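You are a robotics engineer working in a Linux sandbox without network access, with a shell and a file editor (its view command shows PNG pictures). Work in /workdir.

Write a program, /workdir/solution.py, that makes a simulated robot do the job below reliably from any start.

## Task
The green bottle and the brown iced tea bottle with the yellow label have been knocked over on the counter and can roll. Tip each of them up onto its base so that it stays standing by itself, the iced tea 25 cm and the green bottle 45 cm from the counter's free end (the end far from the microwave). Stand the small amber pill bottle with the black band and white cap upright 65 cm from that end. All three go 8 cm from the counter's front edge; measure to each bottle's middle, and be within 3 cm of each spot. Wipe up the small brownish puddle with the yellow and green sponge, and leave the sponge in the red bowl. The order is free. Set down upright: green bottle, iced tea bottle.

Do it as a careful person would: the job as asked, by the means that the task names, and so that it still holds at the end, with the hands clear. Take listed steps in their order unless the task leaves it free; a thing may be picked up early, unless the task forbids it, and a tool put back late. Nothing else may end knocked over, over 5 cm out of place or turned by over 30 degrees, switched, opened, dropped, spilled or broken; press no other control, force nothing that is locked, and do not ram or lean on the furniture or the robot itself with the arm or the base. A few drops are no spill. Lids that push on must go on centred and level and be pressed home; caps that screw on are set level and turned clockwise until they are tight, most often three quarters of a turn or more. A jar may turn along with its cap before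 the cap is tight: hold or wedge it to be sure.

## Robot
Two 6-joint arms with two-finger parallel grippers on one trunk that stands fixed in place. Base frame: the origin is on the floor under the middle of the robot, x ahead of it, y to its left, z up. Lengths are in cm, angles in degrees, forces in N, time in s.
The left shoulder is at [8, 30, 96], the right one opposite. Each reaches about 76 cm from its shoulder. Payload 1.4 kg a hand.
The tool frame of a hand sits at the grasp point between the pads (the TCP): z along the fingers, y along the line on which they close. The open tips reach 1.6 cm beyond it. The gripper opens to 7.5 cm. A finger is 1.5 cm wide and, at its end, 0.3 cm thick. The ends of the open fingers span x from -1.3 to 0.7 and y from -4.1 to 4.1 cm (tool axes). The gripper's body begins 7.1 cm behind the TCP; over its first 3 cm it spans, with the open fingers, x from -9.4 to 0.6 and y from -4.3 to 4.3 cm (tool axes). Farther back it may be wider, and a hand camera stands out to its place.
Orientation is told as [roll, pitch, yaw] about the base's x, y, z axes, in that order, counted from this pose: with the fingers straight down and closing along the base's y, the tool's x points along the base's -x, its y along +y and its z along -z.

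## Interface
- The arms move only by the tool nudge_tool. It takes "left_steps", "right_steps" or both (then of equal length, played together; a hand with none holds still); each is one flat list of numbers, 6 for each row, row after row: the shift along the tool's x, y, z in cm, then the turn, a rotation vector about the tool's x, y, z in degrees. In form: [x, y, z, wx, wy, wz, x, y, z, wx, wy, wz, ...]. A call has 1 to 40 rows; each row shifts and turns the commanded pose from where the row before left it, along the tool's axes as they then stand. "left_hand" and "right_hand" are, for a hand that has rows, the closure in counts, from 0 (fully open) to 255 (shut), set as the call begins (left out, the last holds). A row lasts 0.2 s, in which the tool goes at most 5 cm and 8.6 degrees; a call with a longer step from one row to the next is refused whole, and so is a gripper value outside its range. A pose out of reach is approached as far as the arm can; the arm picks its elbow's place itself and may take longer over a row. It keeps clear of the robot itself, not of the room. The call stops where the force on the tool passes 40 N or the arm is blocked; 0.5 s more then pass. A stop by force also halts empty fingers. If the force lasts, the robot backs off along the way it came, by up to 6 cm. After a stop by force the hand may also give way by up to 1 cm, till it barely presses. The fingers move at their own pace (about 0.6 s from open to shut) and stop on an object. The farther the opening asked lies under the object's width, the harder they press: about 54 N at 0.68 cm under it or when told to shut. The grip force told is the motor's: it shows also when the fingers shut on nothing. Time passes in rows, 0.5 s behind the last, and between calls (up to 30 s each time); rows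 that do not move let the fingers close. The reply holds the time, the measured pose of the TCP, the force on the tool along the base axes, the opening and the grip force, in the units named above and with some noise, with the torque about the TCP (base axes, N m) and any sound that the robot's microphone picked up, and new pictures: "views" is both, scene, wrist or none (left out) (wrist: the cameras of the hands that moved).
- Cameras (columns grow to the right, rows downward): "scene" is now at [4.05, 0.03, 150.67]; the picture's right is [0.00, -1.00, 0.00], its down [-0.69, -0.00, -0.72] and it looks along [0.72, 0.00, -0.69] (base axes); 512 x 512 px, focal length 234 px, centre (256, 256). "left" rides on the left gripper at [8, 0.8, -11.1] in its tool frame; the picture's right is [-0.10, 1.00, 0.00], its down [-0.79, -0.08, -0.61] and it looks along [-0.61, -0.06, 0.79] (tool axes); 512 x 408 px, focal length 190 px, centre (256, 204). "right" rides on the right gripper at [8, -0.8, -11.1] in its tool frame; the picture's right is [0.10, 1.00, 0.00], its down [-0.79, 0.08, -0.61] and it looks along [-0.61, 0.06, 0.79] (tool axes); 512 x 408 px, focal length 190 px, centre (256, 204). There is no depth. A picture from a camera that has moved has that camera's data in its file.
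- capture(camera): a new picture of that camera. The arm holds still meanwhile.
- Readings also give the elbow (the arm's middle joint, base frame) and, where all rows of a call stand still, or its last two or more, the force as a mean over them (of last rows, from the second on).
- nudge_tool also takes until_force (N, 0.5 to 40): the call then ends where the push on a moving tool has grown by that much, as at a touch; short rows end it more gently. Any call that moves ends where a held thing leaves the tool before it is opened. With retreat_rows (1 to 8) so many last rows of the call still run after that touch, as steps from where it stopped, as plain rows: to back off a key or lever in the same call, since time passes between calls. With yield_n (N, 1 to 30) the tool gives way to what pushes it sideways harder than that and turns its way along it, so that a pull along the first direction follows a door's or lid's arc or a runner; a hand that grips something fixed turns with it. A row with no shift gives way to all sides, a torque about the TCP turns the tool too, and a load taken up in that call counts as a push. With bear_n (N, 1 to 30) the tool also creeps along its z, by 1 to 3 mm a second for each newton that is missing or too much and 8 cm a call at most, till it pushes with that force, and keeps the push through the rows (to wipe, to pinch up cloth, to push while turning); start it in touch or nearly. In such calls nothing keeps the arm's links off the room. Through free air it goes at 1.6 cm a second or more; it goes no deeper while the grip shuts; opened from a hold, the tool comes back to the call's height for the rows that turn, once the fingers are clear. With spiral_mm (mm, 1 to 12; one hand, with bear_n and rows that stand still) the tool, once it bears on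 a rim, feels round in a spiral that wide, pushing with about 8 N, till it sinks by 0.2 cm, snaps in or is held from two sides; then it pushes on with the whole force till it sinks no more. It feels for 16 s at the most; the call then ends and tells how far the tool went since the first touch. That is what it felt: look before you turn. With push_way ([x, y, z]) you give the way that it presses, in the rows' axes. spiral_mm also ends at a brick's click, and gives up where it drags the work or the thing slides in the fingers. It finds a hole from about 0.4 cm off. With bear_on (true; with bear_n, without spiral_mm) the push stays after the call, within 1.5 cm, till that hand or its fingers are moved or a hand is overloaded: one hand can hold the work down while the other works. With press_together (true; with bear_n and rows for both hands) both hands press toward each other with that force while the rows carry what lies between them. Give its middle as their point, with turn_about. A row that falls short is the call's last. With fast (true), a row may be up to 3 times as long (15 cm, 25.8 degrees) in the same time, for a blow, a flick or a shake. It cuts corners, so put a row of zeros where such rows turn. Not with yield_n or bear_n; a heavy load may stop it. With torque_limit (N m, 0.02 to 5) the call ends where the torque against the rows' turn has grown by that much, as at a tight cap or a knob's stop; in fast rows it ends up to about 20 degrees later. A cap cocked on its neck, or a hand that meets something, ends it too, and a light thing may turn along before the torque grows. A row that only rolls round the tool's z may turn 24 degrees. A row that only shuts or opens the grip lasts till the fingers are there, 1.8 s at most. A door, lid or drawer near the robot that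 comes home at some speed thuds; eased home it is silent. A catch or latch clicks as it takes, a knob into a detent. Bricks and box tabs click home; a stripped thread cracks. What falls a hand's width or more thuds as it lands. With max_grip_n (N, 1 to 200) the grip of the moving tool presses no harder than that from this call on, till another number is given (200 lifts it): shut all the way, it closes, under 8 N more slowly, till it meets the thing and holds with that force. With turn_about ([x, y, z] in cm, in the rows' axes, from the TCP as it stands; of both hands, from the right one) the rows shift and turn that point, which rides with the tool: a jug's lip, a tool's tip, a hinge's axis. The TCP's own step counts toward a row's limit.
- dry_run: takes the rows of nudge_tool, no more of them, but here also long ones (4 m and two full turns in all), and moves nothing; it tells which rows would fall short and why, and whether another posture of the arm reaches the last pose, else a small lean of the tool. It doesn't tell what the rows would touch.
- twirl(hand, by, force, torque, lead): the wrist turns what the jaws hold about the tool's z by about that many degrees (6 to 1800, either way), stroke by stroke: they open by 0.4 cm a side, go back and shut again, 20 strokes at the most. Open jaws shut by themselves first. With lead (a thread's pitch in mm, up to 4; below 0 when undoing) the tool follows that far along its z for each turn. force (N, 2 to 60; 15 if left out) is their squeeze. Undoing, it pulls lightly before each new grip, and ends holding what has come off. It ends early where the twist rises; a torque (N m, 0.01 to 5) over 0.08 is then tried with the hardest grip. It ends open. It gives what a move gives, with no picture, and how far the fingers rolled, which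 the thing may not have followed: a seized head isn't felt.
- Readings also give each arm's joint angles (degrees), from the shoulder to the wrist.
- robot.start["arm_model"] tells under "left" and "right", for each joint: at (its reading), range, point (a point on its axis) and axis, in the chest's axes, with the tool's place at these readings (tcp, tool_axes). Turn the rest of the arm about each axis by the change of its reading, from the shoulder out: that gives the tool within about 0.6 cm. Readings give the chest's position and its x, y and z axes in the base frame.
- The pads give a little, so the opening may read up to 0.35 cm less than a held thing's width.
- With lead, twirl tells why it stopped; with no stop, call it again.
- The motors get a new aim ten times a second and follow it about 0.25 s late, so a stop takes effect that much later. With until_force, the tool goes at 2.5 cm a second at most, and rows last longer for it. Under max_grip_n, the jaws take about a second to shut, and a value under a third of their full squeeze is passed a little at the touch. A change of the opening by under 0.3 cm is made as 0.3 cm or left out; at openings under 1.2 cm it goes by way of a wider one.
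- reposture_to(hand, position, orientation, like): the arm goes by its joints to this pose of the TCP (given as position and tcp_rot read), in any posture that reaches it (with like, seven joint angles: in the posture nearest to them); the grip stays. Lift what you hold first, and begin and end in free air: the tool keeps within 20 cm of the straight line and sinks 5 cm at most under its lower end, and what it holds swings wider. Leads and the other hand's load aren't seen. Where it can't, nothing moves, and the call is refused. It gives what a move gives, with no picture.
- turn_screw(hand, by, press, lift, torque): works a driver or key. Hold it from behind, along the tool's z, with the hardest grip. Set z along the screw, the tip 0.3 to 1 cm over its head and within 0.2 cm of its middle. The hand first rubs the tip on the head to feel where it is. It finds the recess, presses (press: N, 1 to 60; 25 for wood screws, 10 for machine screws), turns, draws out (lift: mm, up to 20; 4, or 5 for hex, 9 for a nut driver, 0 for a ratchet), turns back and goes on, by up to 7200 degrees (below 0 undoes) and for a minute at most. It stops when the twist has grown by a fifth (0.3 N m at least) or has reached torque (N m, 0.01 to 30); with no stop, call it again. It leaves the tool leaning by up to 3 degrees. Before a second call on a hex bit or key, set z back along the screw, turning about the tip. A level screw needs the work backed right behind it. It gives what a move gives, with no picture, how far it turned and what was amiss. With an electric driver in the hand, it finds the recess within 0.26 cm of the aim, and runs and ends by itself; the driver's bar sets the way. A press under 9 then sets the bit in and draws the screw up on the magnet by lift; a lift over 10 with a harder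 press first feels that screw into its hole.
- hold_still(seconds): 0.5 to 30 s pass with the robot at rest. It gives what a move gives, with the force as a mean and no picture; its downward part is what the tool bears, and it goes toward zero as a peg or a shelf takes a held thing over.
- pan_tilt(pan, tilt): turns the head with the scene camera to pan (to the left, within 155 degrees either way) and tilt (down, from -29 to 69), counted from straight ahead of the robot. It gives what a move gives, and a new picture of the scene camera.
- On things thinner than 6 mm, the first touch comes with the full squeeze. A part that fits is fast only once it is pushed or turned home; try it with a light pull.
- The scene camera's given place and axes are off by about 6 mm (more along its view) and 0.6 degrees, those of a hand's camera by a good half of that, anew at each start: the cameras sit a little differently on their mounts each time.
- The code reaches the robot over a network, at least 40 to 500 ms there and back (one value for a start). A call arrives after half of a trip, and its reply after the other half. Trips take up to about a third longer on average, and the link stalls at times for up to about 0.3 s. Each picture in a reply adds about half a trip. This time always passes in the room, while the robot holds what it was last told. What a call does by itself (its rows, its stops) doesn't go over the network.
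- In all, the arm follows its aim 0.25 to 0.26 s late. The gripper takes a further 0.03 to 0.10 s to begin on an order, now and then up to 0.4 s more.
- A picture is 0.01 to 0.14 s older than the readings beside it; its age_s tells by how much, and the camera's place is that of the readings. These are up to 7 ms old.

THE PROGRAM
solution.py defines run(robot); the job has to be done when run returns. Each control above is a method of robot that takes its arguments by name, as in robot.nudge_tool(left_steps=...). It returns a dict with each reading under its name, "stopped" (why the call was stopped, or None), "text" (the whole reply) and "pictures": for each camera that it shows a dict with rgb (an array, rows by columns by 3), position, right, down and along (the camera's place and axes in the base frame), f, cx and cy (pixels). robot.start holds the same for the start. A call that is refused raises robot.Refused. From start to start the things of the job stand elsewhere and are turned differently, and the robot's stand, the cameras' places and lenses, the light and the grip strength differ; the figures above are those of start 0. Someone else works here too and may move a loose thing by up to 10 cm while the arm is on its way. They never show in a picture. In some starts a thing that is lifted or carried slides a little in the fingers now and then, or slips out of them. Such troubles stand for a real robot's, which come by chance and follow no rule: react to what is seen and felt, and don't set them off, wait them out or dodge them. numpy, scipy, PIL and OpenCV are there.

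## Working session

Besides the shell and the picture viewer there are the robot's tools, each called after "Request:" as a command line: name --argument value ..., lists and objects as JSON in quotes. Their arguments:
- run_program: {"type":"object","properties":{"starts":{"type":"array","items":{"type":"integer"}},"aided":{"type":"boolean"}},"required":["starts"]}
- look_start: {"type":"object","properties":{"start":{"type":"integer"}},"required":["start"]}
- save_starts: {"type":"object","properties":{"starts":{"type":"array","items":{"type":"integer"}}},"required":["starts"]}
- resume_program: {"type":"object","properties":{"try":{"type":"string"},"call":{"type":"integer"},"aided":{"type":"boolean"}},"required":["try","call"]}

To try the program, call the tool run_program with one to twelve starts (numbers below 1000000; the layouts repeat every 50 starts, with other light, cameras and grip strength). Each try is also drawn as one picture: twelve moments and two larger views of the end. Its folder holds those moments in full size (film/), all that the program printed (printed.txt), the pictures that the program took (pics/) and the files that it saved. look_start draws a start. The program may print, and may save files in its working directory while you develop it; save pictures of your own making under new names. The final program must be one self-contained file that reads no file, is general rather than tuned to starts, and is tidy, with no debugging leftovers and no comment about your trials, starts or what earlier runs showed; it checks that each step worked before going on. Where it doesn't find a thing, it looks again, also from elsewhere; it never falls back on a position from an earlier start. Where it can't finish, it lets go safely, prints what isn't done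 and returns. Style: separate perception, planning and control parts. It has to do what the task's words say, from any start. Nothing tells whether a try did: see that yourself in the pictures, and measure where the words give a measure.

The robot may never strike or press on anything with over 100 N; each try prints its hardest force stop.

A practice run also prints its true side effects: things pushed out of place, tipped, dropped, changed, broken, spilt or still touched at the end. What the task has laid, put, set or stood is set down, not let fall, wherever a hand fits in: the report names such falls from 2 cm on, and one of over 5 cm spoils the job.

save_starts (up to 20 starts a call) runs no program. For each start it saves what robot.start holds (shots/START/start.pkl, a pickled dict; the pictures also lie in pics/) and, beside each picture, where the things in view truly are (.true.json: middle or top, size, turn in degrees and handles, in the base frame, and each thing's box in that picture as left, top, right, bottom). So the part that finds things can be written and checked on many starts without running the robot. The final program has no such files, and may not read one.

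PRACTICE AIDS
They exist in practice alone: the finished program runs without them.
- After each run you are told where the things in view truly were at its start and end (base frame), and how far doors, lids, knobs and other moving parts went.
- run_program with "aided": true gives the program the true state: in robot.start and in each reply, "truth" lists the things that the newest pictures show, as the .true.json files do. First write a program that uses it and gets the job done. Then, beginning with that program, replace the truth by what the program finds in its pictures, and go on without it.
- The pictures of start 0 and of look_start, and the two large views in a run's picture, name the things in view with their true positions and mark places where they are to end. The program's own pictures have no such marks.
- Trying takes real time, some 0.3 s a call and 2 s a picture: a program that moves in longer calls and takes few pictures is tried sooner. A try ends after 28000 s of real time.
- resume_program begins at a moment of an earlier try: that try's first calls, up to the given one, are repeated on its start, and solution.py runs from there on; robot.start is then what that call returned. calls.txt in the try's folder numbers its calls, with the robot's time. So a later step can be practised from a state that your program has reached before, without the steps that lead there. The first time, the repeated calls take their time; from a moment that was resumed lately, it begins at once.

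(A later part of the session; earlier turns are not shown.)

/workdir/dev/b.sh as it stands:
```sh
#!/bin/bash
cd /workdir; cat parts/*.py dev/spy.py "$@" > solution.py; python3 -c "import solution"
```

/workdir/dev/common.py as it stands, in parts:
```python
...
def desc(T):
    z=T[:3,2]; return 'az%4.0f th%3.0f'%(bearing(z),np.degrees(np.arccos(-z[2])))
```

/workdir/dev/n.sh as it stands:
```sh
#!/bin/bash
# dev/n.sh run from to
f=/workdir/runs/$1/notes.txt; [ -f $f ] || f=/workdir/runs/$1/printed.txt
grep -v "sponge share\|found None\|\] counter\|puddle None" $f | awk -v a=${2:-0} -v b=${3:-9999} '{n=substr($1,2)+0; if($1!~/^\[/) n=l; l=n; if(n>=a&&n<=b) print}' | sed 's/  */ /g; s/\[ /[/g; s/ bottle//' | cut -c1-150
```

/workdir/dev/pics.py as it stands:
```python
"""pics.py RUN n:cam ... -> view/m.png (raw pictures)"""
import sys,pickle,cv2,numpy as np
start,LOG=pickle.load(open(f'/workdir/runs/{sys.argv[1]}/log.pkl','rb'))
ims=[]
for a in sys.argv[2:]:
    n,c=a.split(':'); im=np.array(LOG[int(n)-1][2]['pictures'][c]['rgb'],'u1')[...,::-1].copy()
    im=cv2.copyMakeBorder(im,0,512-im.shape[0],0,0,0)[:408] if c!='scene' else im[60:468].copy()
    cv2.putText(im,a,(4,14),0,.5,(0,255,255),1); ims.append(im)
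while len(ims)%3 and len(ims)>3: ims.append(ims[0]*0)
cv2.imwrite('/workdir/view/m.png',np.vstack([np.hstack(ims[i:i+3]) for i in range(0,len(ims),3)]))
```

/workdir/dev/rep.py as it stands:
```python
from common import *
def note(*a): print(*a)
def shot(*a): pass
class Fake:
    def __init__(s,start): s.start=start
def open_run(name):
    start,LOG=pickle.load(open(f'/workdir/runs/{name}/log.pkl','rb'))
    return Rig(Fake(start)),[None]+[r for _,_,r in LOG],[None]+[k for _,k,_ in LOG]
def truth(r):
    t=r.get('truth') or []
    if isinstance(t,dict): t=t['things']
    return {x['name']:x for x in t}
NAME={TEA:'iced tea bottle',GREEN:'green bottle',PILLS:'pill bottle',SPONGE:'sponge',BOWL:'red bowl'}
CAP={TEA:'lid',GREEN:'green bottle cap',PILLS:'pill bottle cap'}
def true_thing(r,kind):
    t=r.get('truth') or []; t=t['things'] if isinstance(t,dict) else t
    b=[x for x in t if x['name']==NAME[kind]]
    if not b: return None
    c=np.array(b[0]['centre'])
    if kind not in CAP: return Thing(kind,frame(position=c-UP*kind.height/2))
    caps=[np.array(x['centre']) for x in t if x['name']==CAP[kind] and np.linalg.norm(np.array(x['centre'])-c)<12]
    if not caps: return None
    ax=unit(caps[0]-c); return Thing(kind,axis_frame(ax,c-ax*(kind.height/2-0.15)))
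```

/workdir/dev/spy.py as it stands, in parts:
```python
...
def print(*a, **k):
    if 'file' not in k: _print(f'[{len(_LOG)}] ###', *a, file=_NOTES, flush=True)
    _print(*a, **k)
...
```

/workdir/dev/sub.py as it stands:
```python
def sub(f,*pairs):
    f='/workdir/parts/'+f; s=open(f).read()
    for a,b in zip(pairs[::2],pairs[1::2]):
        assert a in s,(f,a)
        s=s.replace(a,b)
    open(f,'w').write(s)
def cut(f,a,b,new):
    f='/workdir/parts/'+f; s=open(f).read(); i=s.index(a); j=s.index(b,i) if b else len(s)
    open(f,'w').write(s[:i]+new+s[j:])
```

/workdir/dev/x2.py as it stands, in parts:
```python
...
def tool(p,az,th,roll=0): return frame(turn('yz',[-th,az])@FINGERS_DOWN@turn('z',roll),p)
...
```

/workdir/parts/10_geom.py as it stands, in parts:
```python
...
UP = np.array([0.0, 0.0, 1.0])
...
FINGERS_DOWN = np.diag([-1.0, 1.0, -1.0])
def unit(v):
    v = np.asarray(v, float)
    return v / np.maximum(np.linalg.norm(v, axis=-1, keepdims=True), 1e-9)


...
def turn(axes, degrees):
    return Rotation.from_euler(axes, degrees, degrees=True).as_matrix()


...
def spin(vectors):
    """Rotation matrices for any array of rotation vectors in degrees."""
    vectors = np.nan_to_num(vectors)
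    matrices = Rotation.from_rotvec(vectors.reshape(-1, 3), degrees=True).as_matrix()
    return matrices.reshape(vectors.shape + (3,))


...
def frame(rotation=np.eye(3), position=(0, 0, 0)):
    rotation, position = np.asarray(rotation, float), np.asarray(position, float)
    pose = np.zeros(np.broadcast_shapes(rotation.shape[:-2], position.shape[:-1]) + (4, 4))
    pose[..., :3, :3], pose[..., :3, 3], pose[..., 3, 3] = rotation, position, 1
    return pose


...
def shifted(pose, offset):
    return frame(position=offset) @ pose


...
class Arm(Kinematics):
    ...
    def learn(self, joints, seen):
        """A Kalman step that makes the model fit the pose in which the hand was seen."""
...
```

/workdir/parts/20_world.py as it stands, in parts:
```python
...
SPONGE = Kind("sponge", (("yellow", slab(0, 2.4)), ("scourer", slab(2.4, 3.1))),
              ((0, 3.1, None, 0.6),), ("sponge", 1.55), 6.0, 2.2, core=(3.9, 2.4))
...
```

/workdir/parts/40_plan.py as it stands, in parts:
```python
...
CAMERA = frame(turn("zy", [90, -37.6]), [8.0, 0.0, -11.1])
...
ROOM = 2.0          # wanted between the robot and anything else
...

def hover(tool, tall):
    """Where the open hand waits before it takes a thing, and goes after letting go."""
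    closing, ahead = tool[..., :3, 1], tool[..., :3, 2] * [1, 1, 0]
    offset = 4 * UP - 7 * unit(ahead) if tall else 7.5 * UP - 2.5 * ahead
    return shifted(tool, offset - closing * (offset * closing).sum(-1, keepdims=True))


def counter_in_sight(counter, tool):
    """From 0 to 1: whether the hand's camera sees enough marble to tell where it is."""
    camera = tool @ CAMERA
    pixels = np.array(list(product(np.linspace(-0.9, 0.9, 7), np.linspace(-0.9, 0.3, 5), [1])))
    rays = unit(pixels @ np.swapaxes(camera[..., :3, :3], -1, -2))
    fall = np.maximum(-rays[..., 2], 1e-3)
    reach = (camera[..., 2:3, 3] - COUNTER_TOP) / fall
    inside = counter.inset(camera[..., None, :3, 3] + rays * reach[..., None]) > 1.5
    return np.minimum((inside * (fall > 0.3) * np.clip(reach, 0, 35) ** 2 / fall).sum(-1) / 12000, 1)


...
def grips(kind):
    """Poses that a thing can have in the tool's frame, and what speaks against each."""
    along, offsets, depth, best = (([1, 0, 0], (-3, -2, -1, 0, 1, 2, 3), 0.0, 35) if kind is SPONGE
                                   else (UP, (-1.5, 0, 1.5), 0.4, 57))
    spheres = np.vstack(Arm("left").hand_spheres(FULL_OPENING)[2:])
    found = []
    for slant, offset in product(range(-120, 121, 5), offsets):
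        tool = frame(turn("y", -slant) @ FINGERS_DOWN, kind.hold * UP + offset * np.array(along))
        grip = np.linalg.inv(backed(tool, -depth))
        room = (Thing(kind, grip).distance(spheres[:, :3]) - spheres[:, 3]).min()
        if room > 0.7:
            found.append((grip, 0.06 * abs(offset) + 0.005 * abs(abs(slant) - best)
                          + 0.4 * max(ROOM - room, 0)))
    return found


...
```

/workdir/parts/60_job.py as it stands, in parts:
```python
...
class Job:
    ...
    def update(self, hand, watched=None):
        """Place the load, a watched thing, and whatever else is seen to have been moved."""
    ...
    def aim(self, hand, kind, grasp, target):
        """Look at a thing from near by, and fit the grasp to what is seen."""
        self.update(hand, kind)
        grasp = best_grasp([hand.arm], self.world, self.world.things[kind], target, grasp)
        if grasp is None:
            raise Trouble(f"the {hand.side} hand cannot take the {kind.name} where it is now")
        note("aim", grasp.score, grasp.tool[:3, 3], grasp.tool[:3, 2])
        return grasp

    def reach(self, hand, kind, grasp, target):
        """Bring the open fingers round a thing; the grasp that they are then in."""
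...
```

View /workdir/view/m2.png

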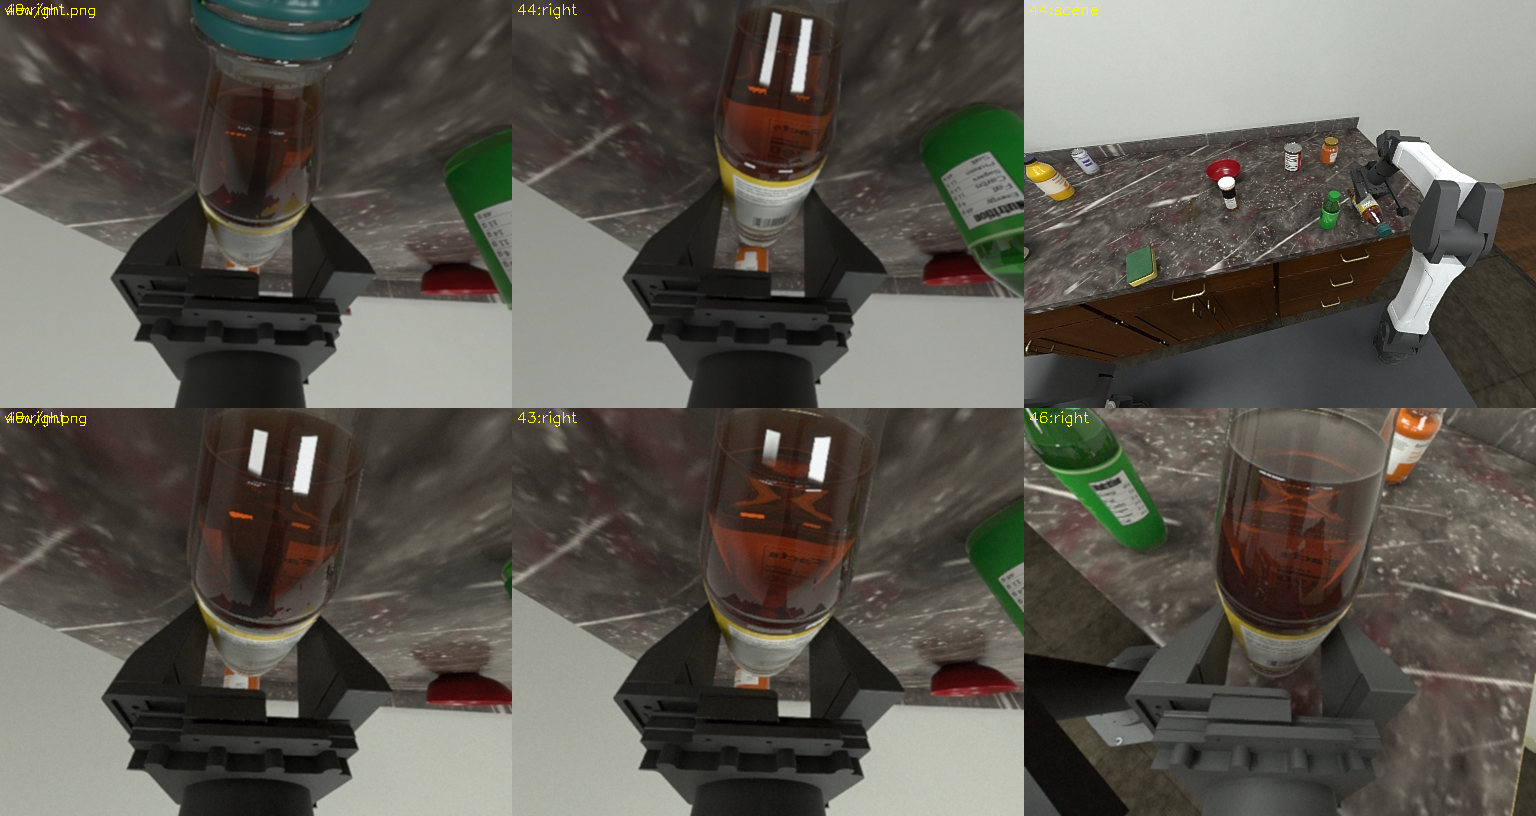

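```bash
cd /workdir/dev; export OMP_NUM_THREADS=1; python3 - <<'EOF'
from sub import *
cut('40_plan.py','def hover(tool, tall):','def counter_in_sight','''def hover(tool, tall):
    """Where the open hand waits before it takes a thing, and goes after letting go.
    Over a low thing it slants by 45 degrees at most, so that its camera sees the counter."""
    closing, ahead = tool[..., :3, 1], tool[..., :3, 2] * [1, 1, 0]
    offset = 4 * UP - 7 * unit(ahead) if tall else 7.5 * UP - 2.5 * ahead
    slant = np.degrees(np.arctan2(-tool[..., 2, 0:1], -tool[..., 2, 2:3]))
    steeper = frame(spin(np.maximum(slant - 45, 0) * [0, not tall, 0]))
    return shifted(tool, offset - closing * (offset * closing).sum(-1, keepdims=True)) @ steeper


''')
sub('60_job.py','''        """Look at a thing from near by, and fit the grasp to what is seen."""
        self.update(hand, kind)
''','''        """Look at a thing from near by, and fit the grasp to what is seen.
        If a standing bottle only seems a little off, it is the hand that is."""
        expected = self.world.things[kind]
        self.update(hand, kind)
        offset = self.world.things[kind].middle - expected.middle
        if expected.tall and np.linalg.norm(offset) < 2:
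            hand.arm.learn(hand.joints, shifted(hand.pose, -offset))
            self.world.things[kind] = expected
''')
EOF
./b.sh; python3 - <<'EOF'
from common import *
for th in (-60,0,30,45,60,75):
    T=frame(turn('y',-th)@FINGERS_DOWN,[40,30,94.7]); print(th,desc(T),desc(hover(T,False)),desc(hover(T,True)),hover(T,False)[:3,3],(hover(T,False)@CAMERA)[:3,3], hover(np.array([[T,T]]),False).shape)
EOF
(timeout 570 python3 t_plan.py 0 2 > /tmp/a.txt 2>&1 & timeout 570 python3 t_plan.py 1 2 > /tmp/b.txt 2>&1; wait); cat /tmp/a.txt /tmp/b.txt | sort -n | cut -d'|' -f1,5- | sed 's/ [0-9.]*s / /; s/  */ /g' | cut -c1-150
```

```text
-60 az 180 th 60 az 180 th 60 az 180 th 60 [ 42.17  30.   102.2 ] [ 47.78  30.   114.68] (1, 2, 4, 4)
0 az   0 th  0 az   0 th  0 az   0 th  0 [ 40.   30.  102.2] [ 32.   30.  113.3] (1, 2, 4, 4)
30 az   0 th 30 az   0 th 30 az   0 th 30 [ 38.75  30.   102.2 ] [ 26.27  30.   107.81] (1, 2, 4, 4)
45 az   0 th 45 az   0 th 45 az   0 th 45 [ 38.23  30.   102.2 ] [ 24.73  30.   104.39] (1, 2, 4, 4)
60 az   0 th 60 az   0 th 45 az   0 th 60 [ 37.83  30.   102.2 ] [ 24.33  30.   104.39] (1, 2, 4, 4)
75 az   0 th 75 az   0 th 45 az   0 th 75 [ 37.59  30.   102.2 ] [ 24.08  30.   104.39] (1, 2, 4, 4)
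 0 [ 33 -50] | wipe l 1.98 th 40 direct -0.37 stop 0.99 [ 11. 105.] | bowl r71 l 1.10 th 80 rel 0.54 h 4.9 short 0.0 pitch 16 th 64 2.7s
 1 [ 33 -50] | wipe l 1.98 th 40 direct -inf stop 0.99 [ 8. 95.] | bowl r72 l 0.82 th 80 rel 0.42 h 4.9 short 0.8 pitch 16 th 64 3.6s
 2 [ 33 -40] | wipe l 1.95 th 45 direct 0.03 stop 0.98 [ 11. 100.] | bowl r69 l 1.22 th 70 rel 0.58 h 4.9 short 0.0 pitch 8 th 62 2.8s
 3 [ 33 -40] | wipe l 1.95 th 45 direct -inf stop 0.99 [ 8. 100.] | bowl r74 l 0.33 th 70 rel -0.23 h 7.0 short 0.0 pitch 0 th 70 3.4s
 4 [ 28 -65] | wipe l 1.64 th 40 direct -inf stop 0.98 [11. 80.] | bowl r72 l 0.82 th 80 rel 0.42 h 4.9 short 0.8 pitch 16 th 64 4.4s
 5 [ 33 -50] | wipe l 1.70 th 45 direct -inf stop 0.99 [ 8. 90.] | bowl r75 l 0.16 th 80 rel -0.37 h 7.0 short 0.8 pitch 8 th 72 3.4s
 6 [ 33 -40] | wipe l 1.85 th 45 direct -0.51 stop 0.98 [11. 80.] | bowl r71 l 1.00 th 80 rel 0.54 h 4.9 short 0.0 pitch 16 th 64 3.2s
 7 [ 33 -55] | wipe l 1.98 th 40 direct 0.20 stop 0.99 [ 8. 85.] | bowl r68 l 1.28 th 70 rel 0.58 h 4.9 short 0.0 pitch 8 th 62 4.2s
 8 [ 28 -45] | wipe l 2.00 th 35 direct 0.32 stop 0.99 [ 8. 90.] | bowl r66 l 1.45 th 60 rel 0.64 h 4.9 short 0.0 pitch 0 th 60 3.9s
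 9 [ 33 -50] | wipe l 1.98 th 40 direct 0.20 stop 0.99 [ 8. 100.] | bowl r68 l 1.28 th 70 rel 0.58 h 4.9 short 0.0 pitch 8 th 62 4.3s
10 [ 33 -50] | wipe l 1.68 th 45 direct 0.07 stop 0.99 [ 8. 85.] | bowl r67 l 1.45 th 60 rel 0.64 h 4.9 short 0.0 pitch 0 th 60 3.7s
11 [ 33 -55] | wipe l 1.98 th 40 direct 0.54 stop 0.99 [ 8. 100.] | bowl r65 l 1.55 th 50 rel 0.77 h 4.3 short 0.0 pitch 8 th 58 4.2s
12 [ 33 -50] | wipe l 1.98 th 40 direct 0.20 stop 0.98 [ 8. 95.] | bowl r68 l 1.28 th 70 rel 0.58 h 4.9 short 0.0 pitch 8 th 62 3.9s
13 [ 28 -25] | wipe l 1.63 th 45 direct 0.13 stop 0.99 [ 8. 80.] | bowl r69 l 1.18 th 70 rel 0.58 h 4.9 short 0.0 pitch 8 th 62 4.3s
14 [ 33 -50] | wipe l 1.98 th 40 direct -inf stop 0.98 [ 8. 95.] | bowl r73 l 0.68 th 65 rel 0.25 h 5.5 short 0.0 pitch 0 th 65 3.8s
15 [ 33 -50] | wipe l 1.49 th 45 direct 0.12 stop 0.99 [ 8. 95.] | bowl r66 l 1.45 th 60 rel 0.64 h 4.9 short 0.0 pitch 0 th 60 4.5s
16 [ 28 -45] | wipe l 2.00 th 35 direct -inf stop 0.99 [ 8. 95.] | bowl r71 l 1.10 th 80 rel 0.54 h 4.9 short 0.0 pitch 16 th 64 4.3s
17 [ 33 -60] | wipe l 1.98 th 40 direct -inf stop 0.99 [ 8. 80.] | bowl r74 l 0.28 th 70 rel -0.23 h 7.0 short 0.0 pitch 0 th 70 4.0s
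18 [ 33 -55] | wipe l 1.98 th 40 direct -inf stop 0.98 [ 8. 90.] | bowl r73 l 0.59 th 65 rel 0.13 h 6.2 short 0.8 pitch 0 th 65 3.5s
19 [ 33 -50] | wipe l 1.64 th 40 direct -inf stop 0.99 [ 8. 100.] | bowl r73 l 0.81 th 80 rel 0.42 h 4.9 short 0.8 pitch 16 th 64 3.7s
20 [ 33 -50] | wipe l 1.98 th 40 direct 0.20 stop 0.99 [ 8. 100.] | bowl r69 l 1.22 th 70 rel 0.58 h 4.9 short 0.0 pitch 8 th 62 4.0s
21 [ 28 -45] | wipe l 1.23 th 46 direct 0.50 stop 0.97 [ 8. 85.] | bowl r65 l 1.62 th 50 rel 0.77 h 4.3 short 0.0 pitch 8 th 58 3.7s
22 [ 33 -50] | wipe l 1.98 th 40 direct -inf stop 0.99 [ 8. 95.] | bowl r74 l 0.16 th 80 rel -0.37 h 7.0 short 0.8 pitch 8 th 72 3.2s
23 [ 28 -55] | wipe l 1.55 th 35 direct 0.32 stop 0.99 [11. 80.] | bowl r64 l 1.70 th 50 rel 0.77 h 4.3 short 0.0 pitch 8 th 58 2.7s
24 [ 33 -60] | wipe l 1.98 th 40 direct 0.17 stop 0.99 [ 8. 90.] | bowl r70 l 1.19 th 70 rel 0.58 h 4.9 short 0.0 pitch 8 th 62 3.4s
25 [ 33 -50] | wipe l 1.98 th 40 direct -0.12 stop 0.98 [ 11. 100.] | bowl r71 l 1.10 th 80 rel 0.54 h 4.9 short 0.0 pitch 16 th 64 2.8s
26 [ 33 -50] | wipe l 1.82 th 40 direct 0.20 stop 0.98 [ 8. 85.] | bowl r67 l 1.29 th 60 rel 0.64 h 4.9 short 0.0 pitch 0 th 60 3.6s
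27 [ 28 -45] | wipe l 2.00 th 35 direct 0.32 stop 1.00 [ 8. 100.] | bowl r63 l 1.70 th 50 rel 0.77 h 4.3 short 0.0 pitch 8 th 58 3.8s
28 [ 28 -45] | wipe l 1.60 th 35 direct 0.32 stop 0.99 [ 8. 80.] | bowl r66 l 1.53 th 50 rel 0.77 h 4.3 short 0.0 pitch 8 th 58 3.3s
29 [ 33 -40] | wipe l 1.95 th 45 direct 0.50 stop 0.99 [ 8. 90.] | bowl r66 l 1.45 th 60 rel 0.64 h 4.9 short 0.0 pitch 0 th 60 4.2s
30 [ 28 -45] | wipe l 1.57 th 40 direct -0.30 stop 0.95 [ 8. 85.] | bowl r71 l 1.08 th 80 rel 0.54 h 4.9 short 0.0 pitch 16 th 64 3.6s
31 [ 33 -55] | wipe l 1.98 th 40 direct -inf stop 0.99 [ 8. 80.] | bowl r71 l 1.01 th 80 rel 0.54 h 4.9 short 0.0 pitch 16 th 64 3.6s
32 [ 28 -65] | wipe l 1.38 th 31 direct -inf stop 0.99 [ 8. 85.] | bowl r73 l 0.58 th 65 rel 0.12 h 6.2 short 0.8 pitch 0 th 65 3.4s
33 [ 33 -50] | wipe l 1.98 th 40 direct -inf stop 1.00 [ 8. 85.] | bowl r72 l 0.82 th 80 rel 0.42 h 4.9 short 0.8 pitch 16 th 64 3.4s
34 [ 33 -60] | wipe l 0.92 th 41 direct -inf stop 1.00 [11. 80.] | bowl r73 l 0.61 th 65 rel 0.15 h 5.5 short 0.0 pitch 0 th 65 2.5s
35 [ 33 -55] | wipe l 1.98 th 40 direct -inf stop 0.99 [ 8. 90.] | bowl r74 l 0.28 th 80 rel -0.25 h 7.0 short 0.0 pitch 8 th 72 2.9s
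36 [ 33 -40] | wipe l 1.80 th 45 direct -0.47 stop 0.99 [ 11. 100.] | bowl r71 l 1.08 th 80 rel 0.54 h 4.9 short 0.0 pitch 16 th 64 2.7s
37 [ 33 -70] | wipe l 1.97 th 40 direct -inf stop 0.99 [ 8. 80.] | bowl r77 r -0.43 th 80 rel -0.70 h 7.0 short 2.4 pitch 8 th 72 4.0s
38 [ 33 -50] | wipe l 1.81 th 40 direct -inf stop 0.99 [ 8. 90.] | bowl r73 l 0.54 th 65 rel 0.08 h 6.2 short 0.8 pitch 0 th 65 3.4s
39 [ 33 -50] | wipe l 1.98 th 40 direct -inf stop 0.99 [ 8. 90.] | bowl r75 l 0.16 th 80 rel -0.37 h 7.0 short 0.8 pitch 8 th 72 3.3s
40 [ 33 -50] | wipe l 1.98 th 40 direct -inf stop 0.99 [11. 80.] | bowl r74 l 0.26 th 75 rel -0.20 h 5.5 short 0.8 pitch 8 th 67 2.7s
41 [ 33 -70] | wipe l 1.13 th 41 direct -inf stop 0.95 [ 8. 85.] | bowl r75 r 0.08 th 80 rel -0.41 h 6.2 short 0.0 pitch 8 th 72 4.5s
42 [ 33 -55] | wipe l 1.98 th 40 direct -inf stop 1.00 [ 8. 100.] | bowl r76 l -0.20 th 75 rel -0.75 h 8.0 short 0.8 pitch 0 th 75 2.9s
43 [ 33 -50] | wipe l 1.98 th 40 direct -0.21 stop 0.97 [ 11. 100.] | bowl r71 l 1.10 th 80 rel 0.54 h 4.9 short 0.0 pitch 16 th 64 2.6s
44 [ 33 -60] | wipe l 1.98 th 40 direct 0.20 stop 0.99 [ 8. 100.] | bowl r67 l 1.40 th 60 rel 0.64 h 4.9 short 0.0 pitch 0 th 60 3.5s
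45 [ 33 -50] | wipe l 1.05 th 41 direct 0.54 stop 0.99 [ 8. 80.] | bowl r64 l 1.70 th 50 rel 0.77 h 4.3 short 0.0 pitch 8 th 58 3.2s
46 [ 33 -60] | wipe l 1.69 th 40 direct 0.08 stop 0.99 [ 8. 80.] | bowl r70 l 1.14 th 70 rel 0.58 h 4.9 short 0.0 pitch 8 th 62 3.4s
47 [ 33 -70] | wipe l 1.98 th 40 direct -inf stop 0.99 [ 8. 100.] | bowl r72 l 0.90 th 80 rel 0.54 h 4.9 short 0.0 pitch 16 th 64 3.4s
48 [ 28 -65] | wipe l 1.45 th 31 direct 0.32 stop 0.99 [ 8. 85.] | bowl r64 l 1.70 th 50 rel 0.77 h 4.3 short 0.0 pitch 8 th 58 3.2s
49 [ 33 -70] | wipe l 1.79 th 40 direct -inf stop 1.00 [ 8. 80.] | bowl r76 r -0.40 th 80 rel -0.70 h 7.0 short 1.6 pitch 8 th 72 3.9s
```

```bash
cd /workdir/dev; export OMP_NUM_THREADS=1; python3 - <<'EOF'
from sub import *
sub('40_plan.py','''            found.append((grip, 0.06 * abs(offset) + 0.005 * abs(abs(slant) - best)
                          + 0.4 * max(ROOM - room, 0)))''','''            flat = 0.025 * max(abs(slant) - best - 20, 0) if kind is SPONGE else 0.0
            found.append((grip, 0.06 * abs(offset) + 0.005 * abs(abs(slant) - best) + flat
                          + 0.4 * max(ROOM - room, 0)))''')
EOF
./b.sh
(timeout 570 python3 t_plan.py 0 2 > /tmp/a.txt 2>&1 & timeout 570 python3 t_plan.py 1 2 > /tmp/b.txt 2>&1; wait); cat /tmp/a.txt /tmp/b.txt | sort -n | cut -d'|' -f1,6- | sed 's/ [0-9.]*s$//; s/  */ /g; s/\[.*\]//' | awk '$4 ~ /r7/' | cut -c1-150
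```

```text
 0  | bowl r71 l 0.82 th 55 rel 0.30 h 5.5 short 0.0 pitch 8 th 63
 1  | bowl r72 l 0.43 th 65 rel 0.26 h 5.5 short 0.0 pitch 0 th 65
 3  | bowl r74 l 0.01 th 55 rel -0.64 h 8.0 short 0.0 pitch 16 th 71
 4  | bowl r72 l 0.43 th 65 rel 0.26 h 5.5 short 0.0 pitch 0 th 65
 5  | bowl r75 l -0.28 th 65 rel -0.57 h 8.0 short 0.0 pitch 8 th 73
 6  | bowl r71 l 0.77 th 55 rel 0.20 h 6.2 short 0.0 pitch 8 th 63
14  | bowl r73 l 0.43 th 65 rel 0.25 h 5.5 short 0.0 pitch 0 th 65
16  | bowl r71 l 0.82 th 55 rel 0.30 h 5.5 short 0.0 pitch 8 th 63
17  | bowl r74 l 0.01 th 55 rel -0.64 h 8.0 short 0.0 pitch 16 th 71
18  | bowl r73 l 0.34 th 65 rel 0.13 h 6.2 short 0.8 pitch 0 th 65
19  | bowl r73 l 0.43 th 65 rel 0.26 h 5.5 short 0.0 pitch 0 th 65
22  | bowl r74 l -0.16 th 55 rel -0.76 h 8.0 short 0.8 pitch 16 th 71
24  | bowl r70 l 1.01 th 55 rel 0.30 h 5.5 short 0.0 pitch 8 th 63
25  | bowl r71 l 0.88 th 55 rel 0.30 h 5.5 short 0.0 pitch 8 th 63
30  | bowl r71 l 0.82 th 55 rel 0.30 h 5.5 short 0.0 pitch 8 th 63
31  | bowl r71 l 0.78 th 55 rel 0.20 h 6.2 short 0.0 pitch 8 th 63
32  | bowl r73 l 0.33 th 65 rel 0.12 h 6.2 short 0.8 pitch 0 th 65
33  | bowl r72 l 0.54 th 55 rel 0.02 h 6.2 short 0.0 pitch 8 th 63
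34  | bowl r73 l 0.36 th 65 rel 0.15 h 5.5 short 0.0 pitch 0 th 65
35  | bowl r74 l 0.01 th 55 rel -0.64 h 8.0 short 0.0 pitch 16 th 71
36  | bowl r71 l 0.79 th 55 rel 0.20 h 6.2 short 0.0 pitch 8 th 63
37  | bowl r77 r -1.05 th 80 rel -0.70 h 7.0 short 2.4 pitch 8 th 72
38  | bowl r73 l 0.29 th 65 rel 0.08 h 6.2 short 0.8 pitch 0 th 65
39  | bowl r75 l -0.40 th 60 rel -0.72 h 6.2 short 0.8 pitch 8 th 68
40  | bowl r74 l 0.01 th 55 rel -0.64 h 8.0 short 0.0 pitch 16 th 71
41  | bowl r75 r -0.25 th 55 rel -0.84 h 7.0 short 0.0 pitch 16 th 71
42  | bowl r76 l -0.68 th 50 rel -1.34 h 8.0 short 0.0 pitch 24 th 74
43  | bowl r71 l 0.82 th 55 rel 0.22 h 5.5 short 0.8 pitch 8 th 63
46  | bowl r70 l 0.98 th 55 rel 0.30 h 5.5 short 0.0 pitch 8 th 63
47  | bowl r72 l 0.67 th 55 rel 0.20 h 6.2 short 0.0 pitch 8 th 63
49  | bowl r76 r -0.90 th 75 rel -0.94 h 8.0 short 0.8 pitch 0 th 75
```

```bash
cd /workdir/dev; export OMP_NUM_THREADS=1; python3 - <<'EOF'
from sub import *
sub('40_plan.py','''flat = 0.025 * max(abs(slant) - best - 20, 0) if kind is SPONGE else 0.0''','''flat = 0.001 * max(abs(slant) - 55, 0) ** 2 if kind is SPONGE else 0.0''')
EOF
./b.sh
(timeout 570 python3 t_plan.py 0 2 > /tmp/a.txt 2>&1 & timeout 570 python3 t_plan.py 1 2 > /tmp/b.txt 2>&1; wait); cat /tmp/a.txt /tmp/b.txt | sort -n | cut -d'|' -f1,6- | sed 's/ [0-9.]*s$//; s/  */ /g; s/\[.*\]//' | awk '$4 ~ /r7[3-9]/' | cut -c1-150; python3 - <<'EOF'
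from rep import *
import glob
for d in sorted(glob.glob('/workdir/runs/018_*')):
    name=d.split('/')[-1]
    rig,R,K=open_run(name)
    # last partial opening = release in the bowl
    idx=[n for n in range(1,len(R)) if any(k.endswith('_hand') and 0<v<100 for k,v in K[n].items())]
    for n in idx:
        a,b=true_thing(R[n-1],SPONGE),true_thing(R[-1],SPONGE)
        s='left' if 'left_hand' in K[n] else 'right'
        print(name,n,a and a.middle,b and b.middle,R[n-1][s+'_position'])
EOF
```

```text
 3  | bowl r74 l 0.13 th 65 rel -0.34 h 6.2 short 0.8 pitch 0 th 65
 5  | bowl r75 l -0.13 th 65 rel -0.57 h 8.0 short 0.0 pitch 8 th 73
14  | bowl r73 l 0.58 th 65 rel 0.25 h 5.5 short 0.0 pitch 0 th 65
17  | bowl r74 l 0.06 th 70 rel -0.23 h 7.0 short 0.0 pitch 0 th 70
18  | bowl r73 l 0.49 th 65 rel 0.13 h 6.2 short 0.8 pitch 0 th 65
19  | bowl r73 l 0.58 th 65 rel 0.26 h 5.5 short 0.0 pitch 0 th 65
22  | bowl r74 l -0.07 th 65 rel -0.55 h 8.0 short 0.0 pitch 8 th 73
32  | bowl r73 l 0.48 th 65 rel 0.12 h 6.2 short 0.8 pitch 0 th 65
34  | bowl r73 l 0.51 th 65 rel 0.15 h 5.5 short 0.0 pitch 0 th 65
35  | bowl r74 l 0.01 th 55 rel -0.64 h 8.0 short 0.0 pitch 16 th 71
37  | bowl r77 r -1.05 th 80 rel -0.70 h 7.0 short 2.4 pitch 8 th 72
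38  | bowl r73 l 0.44 th 65 rel 0.08 h 6.2 short 0.8 pitch 0 th 65
39  | bowl r75 l -0.30 th 60 rel -0.72 h 6.2 short 0.8 pitch 8 th 68
40  | bowl r74 l 0.01 th 55 rel -0.64 h 8.0 short 0.0 pitch 16 th 71
41  | bowl r75 r -0.16 th 65 rel -0.67 h 8.0 short 0.8 pitch 8 th 73
42  | bowl r76 l -0.60 th 75 rel -0.75 h 8.0 short 0.8 pitch 0 th 75
49  | bowl r76 r -0.80 th 75 rel -0.94 h 8.0 short 0.8 pitch 0 th 75
018_start247 162 [ 73.9   6.4 100.3] [73.7  6.7 96.3] [72.15, 7.75, 99.05]
018_start255 164 [ 78.   18.  100.9] [79.1 18.7 96.7] [75.56, 19.15, 99.93]
018_start275 172 [76.8 24.2 97.9] [76.7 24.2 96.6] [74.57, 23.6, 99.01]
018_start280 143 [76.9 28.3 99.1] [76.8 28.4 96.4] [74.55, 28.49, 100.05]
018_start283 144 [76.2 19.1 98.6] [76.5 19.  96.6] [73.51, 20.07, 99.87]
018_start287 151 [ 77.   -4.1 101.1] [77.6 -4.  96.6] [72.98, -4.28, 102.01]
018_start289 182 [ 80.8  18.6 100.4] [80.6 18.6 96.6] [76.69, 18.67, 103.53]
018_start291 177 [76.2 -7.5 98.7] [76.1 -6.8 96.6] [73.27, -8.57, 98.76]
018_start292 148 [ 81.   22.8 100.1] [81.4 23.  96.3] [77.91, 22.86, 101.16]
018_start297 184 [ 72.8   6.8 100.4] [73.4  6.6 96.4] [71.05, 8.42, 98.93]
018_start299 208 [76.2 -7.6 99.1] [77.2 -7.2 96.8] [73.33, -8.83, 100.65]
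```

```bash
cd /workdir/dev; export OMP_NUM_THREADS=1; ./n.sh 018_start297 166 189 | grep -v "found\|puddle" | cut -c1-110; ./n.sh 018_start247 140 168 | grep -v "found\|puddle" | cut -c1-110; sed -n '180,187p' ../runs/018_start297/calls_full.txt | cut -c1-200;  python3 pics.py 018_start297 180:left 180:scene 190:scene; ls ../runs/018_start297 | grep fit_1[78]
```

```text
[166] grasp sponge left -0.03 [41. 26.87 94.7 ] [0.77 -0.28 -0.57]
[168] look left [-3.9 -16.9 121.8 27.5 70. -13.5] [0.56 0.47]
[168] again sponge [0.7 0.85]
[168] moved sponge [-0.21 -0.01 0. ] 0.00
[168] aim -0.03 [40.78 26.82 94.7 ] [0.77 -0.27 -0.57]
[173] gripped 3.53 [0.41 -0.04 0.27]
[176] look left [-1.6 -10.9 128.7 15.6 71.6 -11. ] [0.13 0.73]
[176] in hand 1183 [0.3 0.36 -0.3 -1.05 -0.9 ] 0.32 0.52
[176] carry -0.37 [69.82 7.93 100.07] [0.89 -0.31 -0.34]
[178] look left [18.2 48. 45.2 20.4 87.2 -0.7] None
[178] in hand 1183 [-0.18 0.12 -0.6 -1.05 -0.3 ] 0.51 0.53
[178] again red bowl [0.83 0.64]
[178] moved red bowl [-0.44 0.85 0. ] 0.00
[178] carry -0.37 [69.36 8.75 100.07] [0.89 -0.3 -0.34]
[142] grasp sponge left -0.11 [42.7 28.31 94.7 ] [0.91 -0.01 -0.42]
[144] look left [1.6 -24.6 134.1 11.4 89.4 0.6] [0.52 0.6 ]
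[144] again sponge [0.63 0.83]
[144] moved sponge [-0.11 -0.01 0. ] 0.00
[144] aim -0.11 [42.59 28.24 94.7 ] [0.91 0.01 -0.42]
[149] gripped 3.50 [0.28 0.09 0.23]
[152] look left [1.7 -16.9 140.3 -1. 90.3 1.3] None
[152] carry -0.56 [72.34 7.36 100.99] [0.91 -0.31 -0.29]
[154] look left [17.4 50.1 44.8 17.6 87.6 0. ] None
[154] in hand 1184 [-0.12 0.12 0. -1.05 0. ] 0.82 0.83
[154] again red bowl [0.9 0.82]
[154] moved red bowl [-0.52 0.04 0. ] 0.00
[154] carry -0.46 [71.83 7.4 100.99] [0.9 -0.31 -0.29]
[180] nudge_tool {'left_steps': 1} t=455.6 p=[68.86, 9.04, 102.19] F=[12.5, -3.9, 2.7] w=3.25 g=7.2 stop=None | ''
[181] nudge_tool {'left_steps': 1} t=456.5 p=[68.77, 9.12, 102.71] F=[-1.7, 0.1, -2.0] w=3.25 g=7.2 stop=None | ''
[182] nudge_tool {'left_steps': 6} t=458.4 p=[70.44, 8.58, 100.08] F=[-7.3, 3.0, -1.5] w=3.25 g=7.6 stop=None | ''
[183] nudge_tool {'left_steps': 4} t=459.8 p=[71.05, 8.42, 98.93] F=[-9.1, 1.9, -2.3] w=3.25 g=7.2 stop=None | ''
[184] nudge_tool {'left_steps': 5, 'max_grip_n': 200, 'left_hand': 31} t=461.8 p=[71.17, 8.39, 99.03] F=[-5.7, 1.2, -0.8] w=6.54 g=0.0 stop=None | ''
[185] nudge_tool {'left_steps': 4} t=463.2 p=[70.89, 8.48, 99.12] F=[7.1, -2.5, 0.7] w=6.54 g=0.0 stop=None | ''
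[186] nudge_tool {'left_steps': 1} t=464.1 p=[70.62, 8.64, 99.98] F=[-2.3, 0.2, -2.2] w=6.54 g=0.1 stop=None | ''
[187] nudge_tool {'left_steps': 5, 'max_grip_n': 200, 'left_hand': 0} t=465.9 p=[70.51, 8.71, 100.15] F=[3.9, -1.6, -0.4] w=7.46 g=0.1 stop=None | ''
fit_176_52.png
fit_176_53.png
fit_178_54.png
fit_178_55.pngTraceback (most recent call last):
  File "/workdir/dev/pics.py", line 6, in <module>
    n,c=a.split(':'); im=np.array(LOG[int(n)-1][2]['pictures'][c]['rgb'],'u1')[...,::-1].copy()
                                  ~~~~~~~~~~~~~~~~~~~~~~~~~~~~^^^
KeyError: 'left'
```

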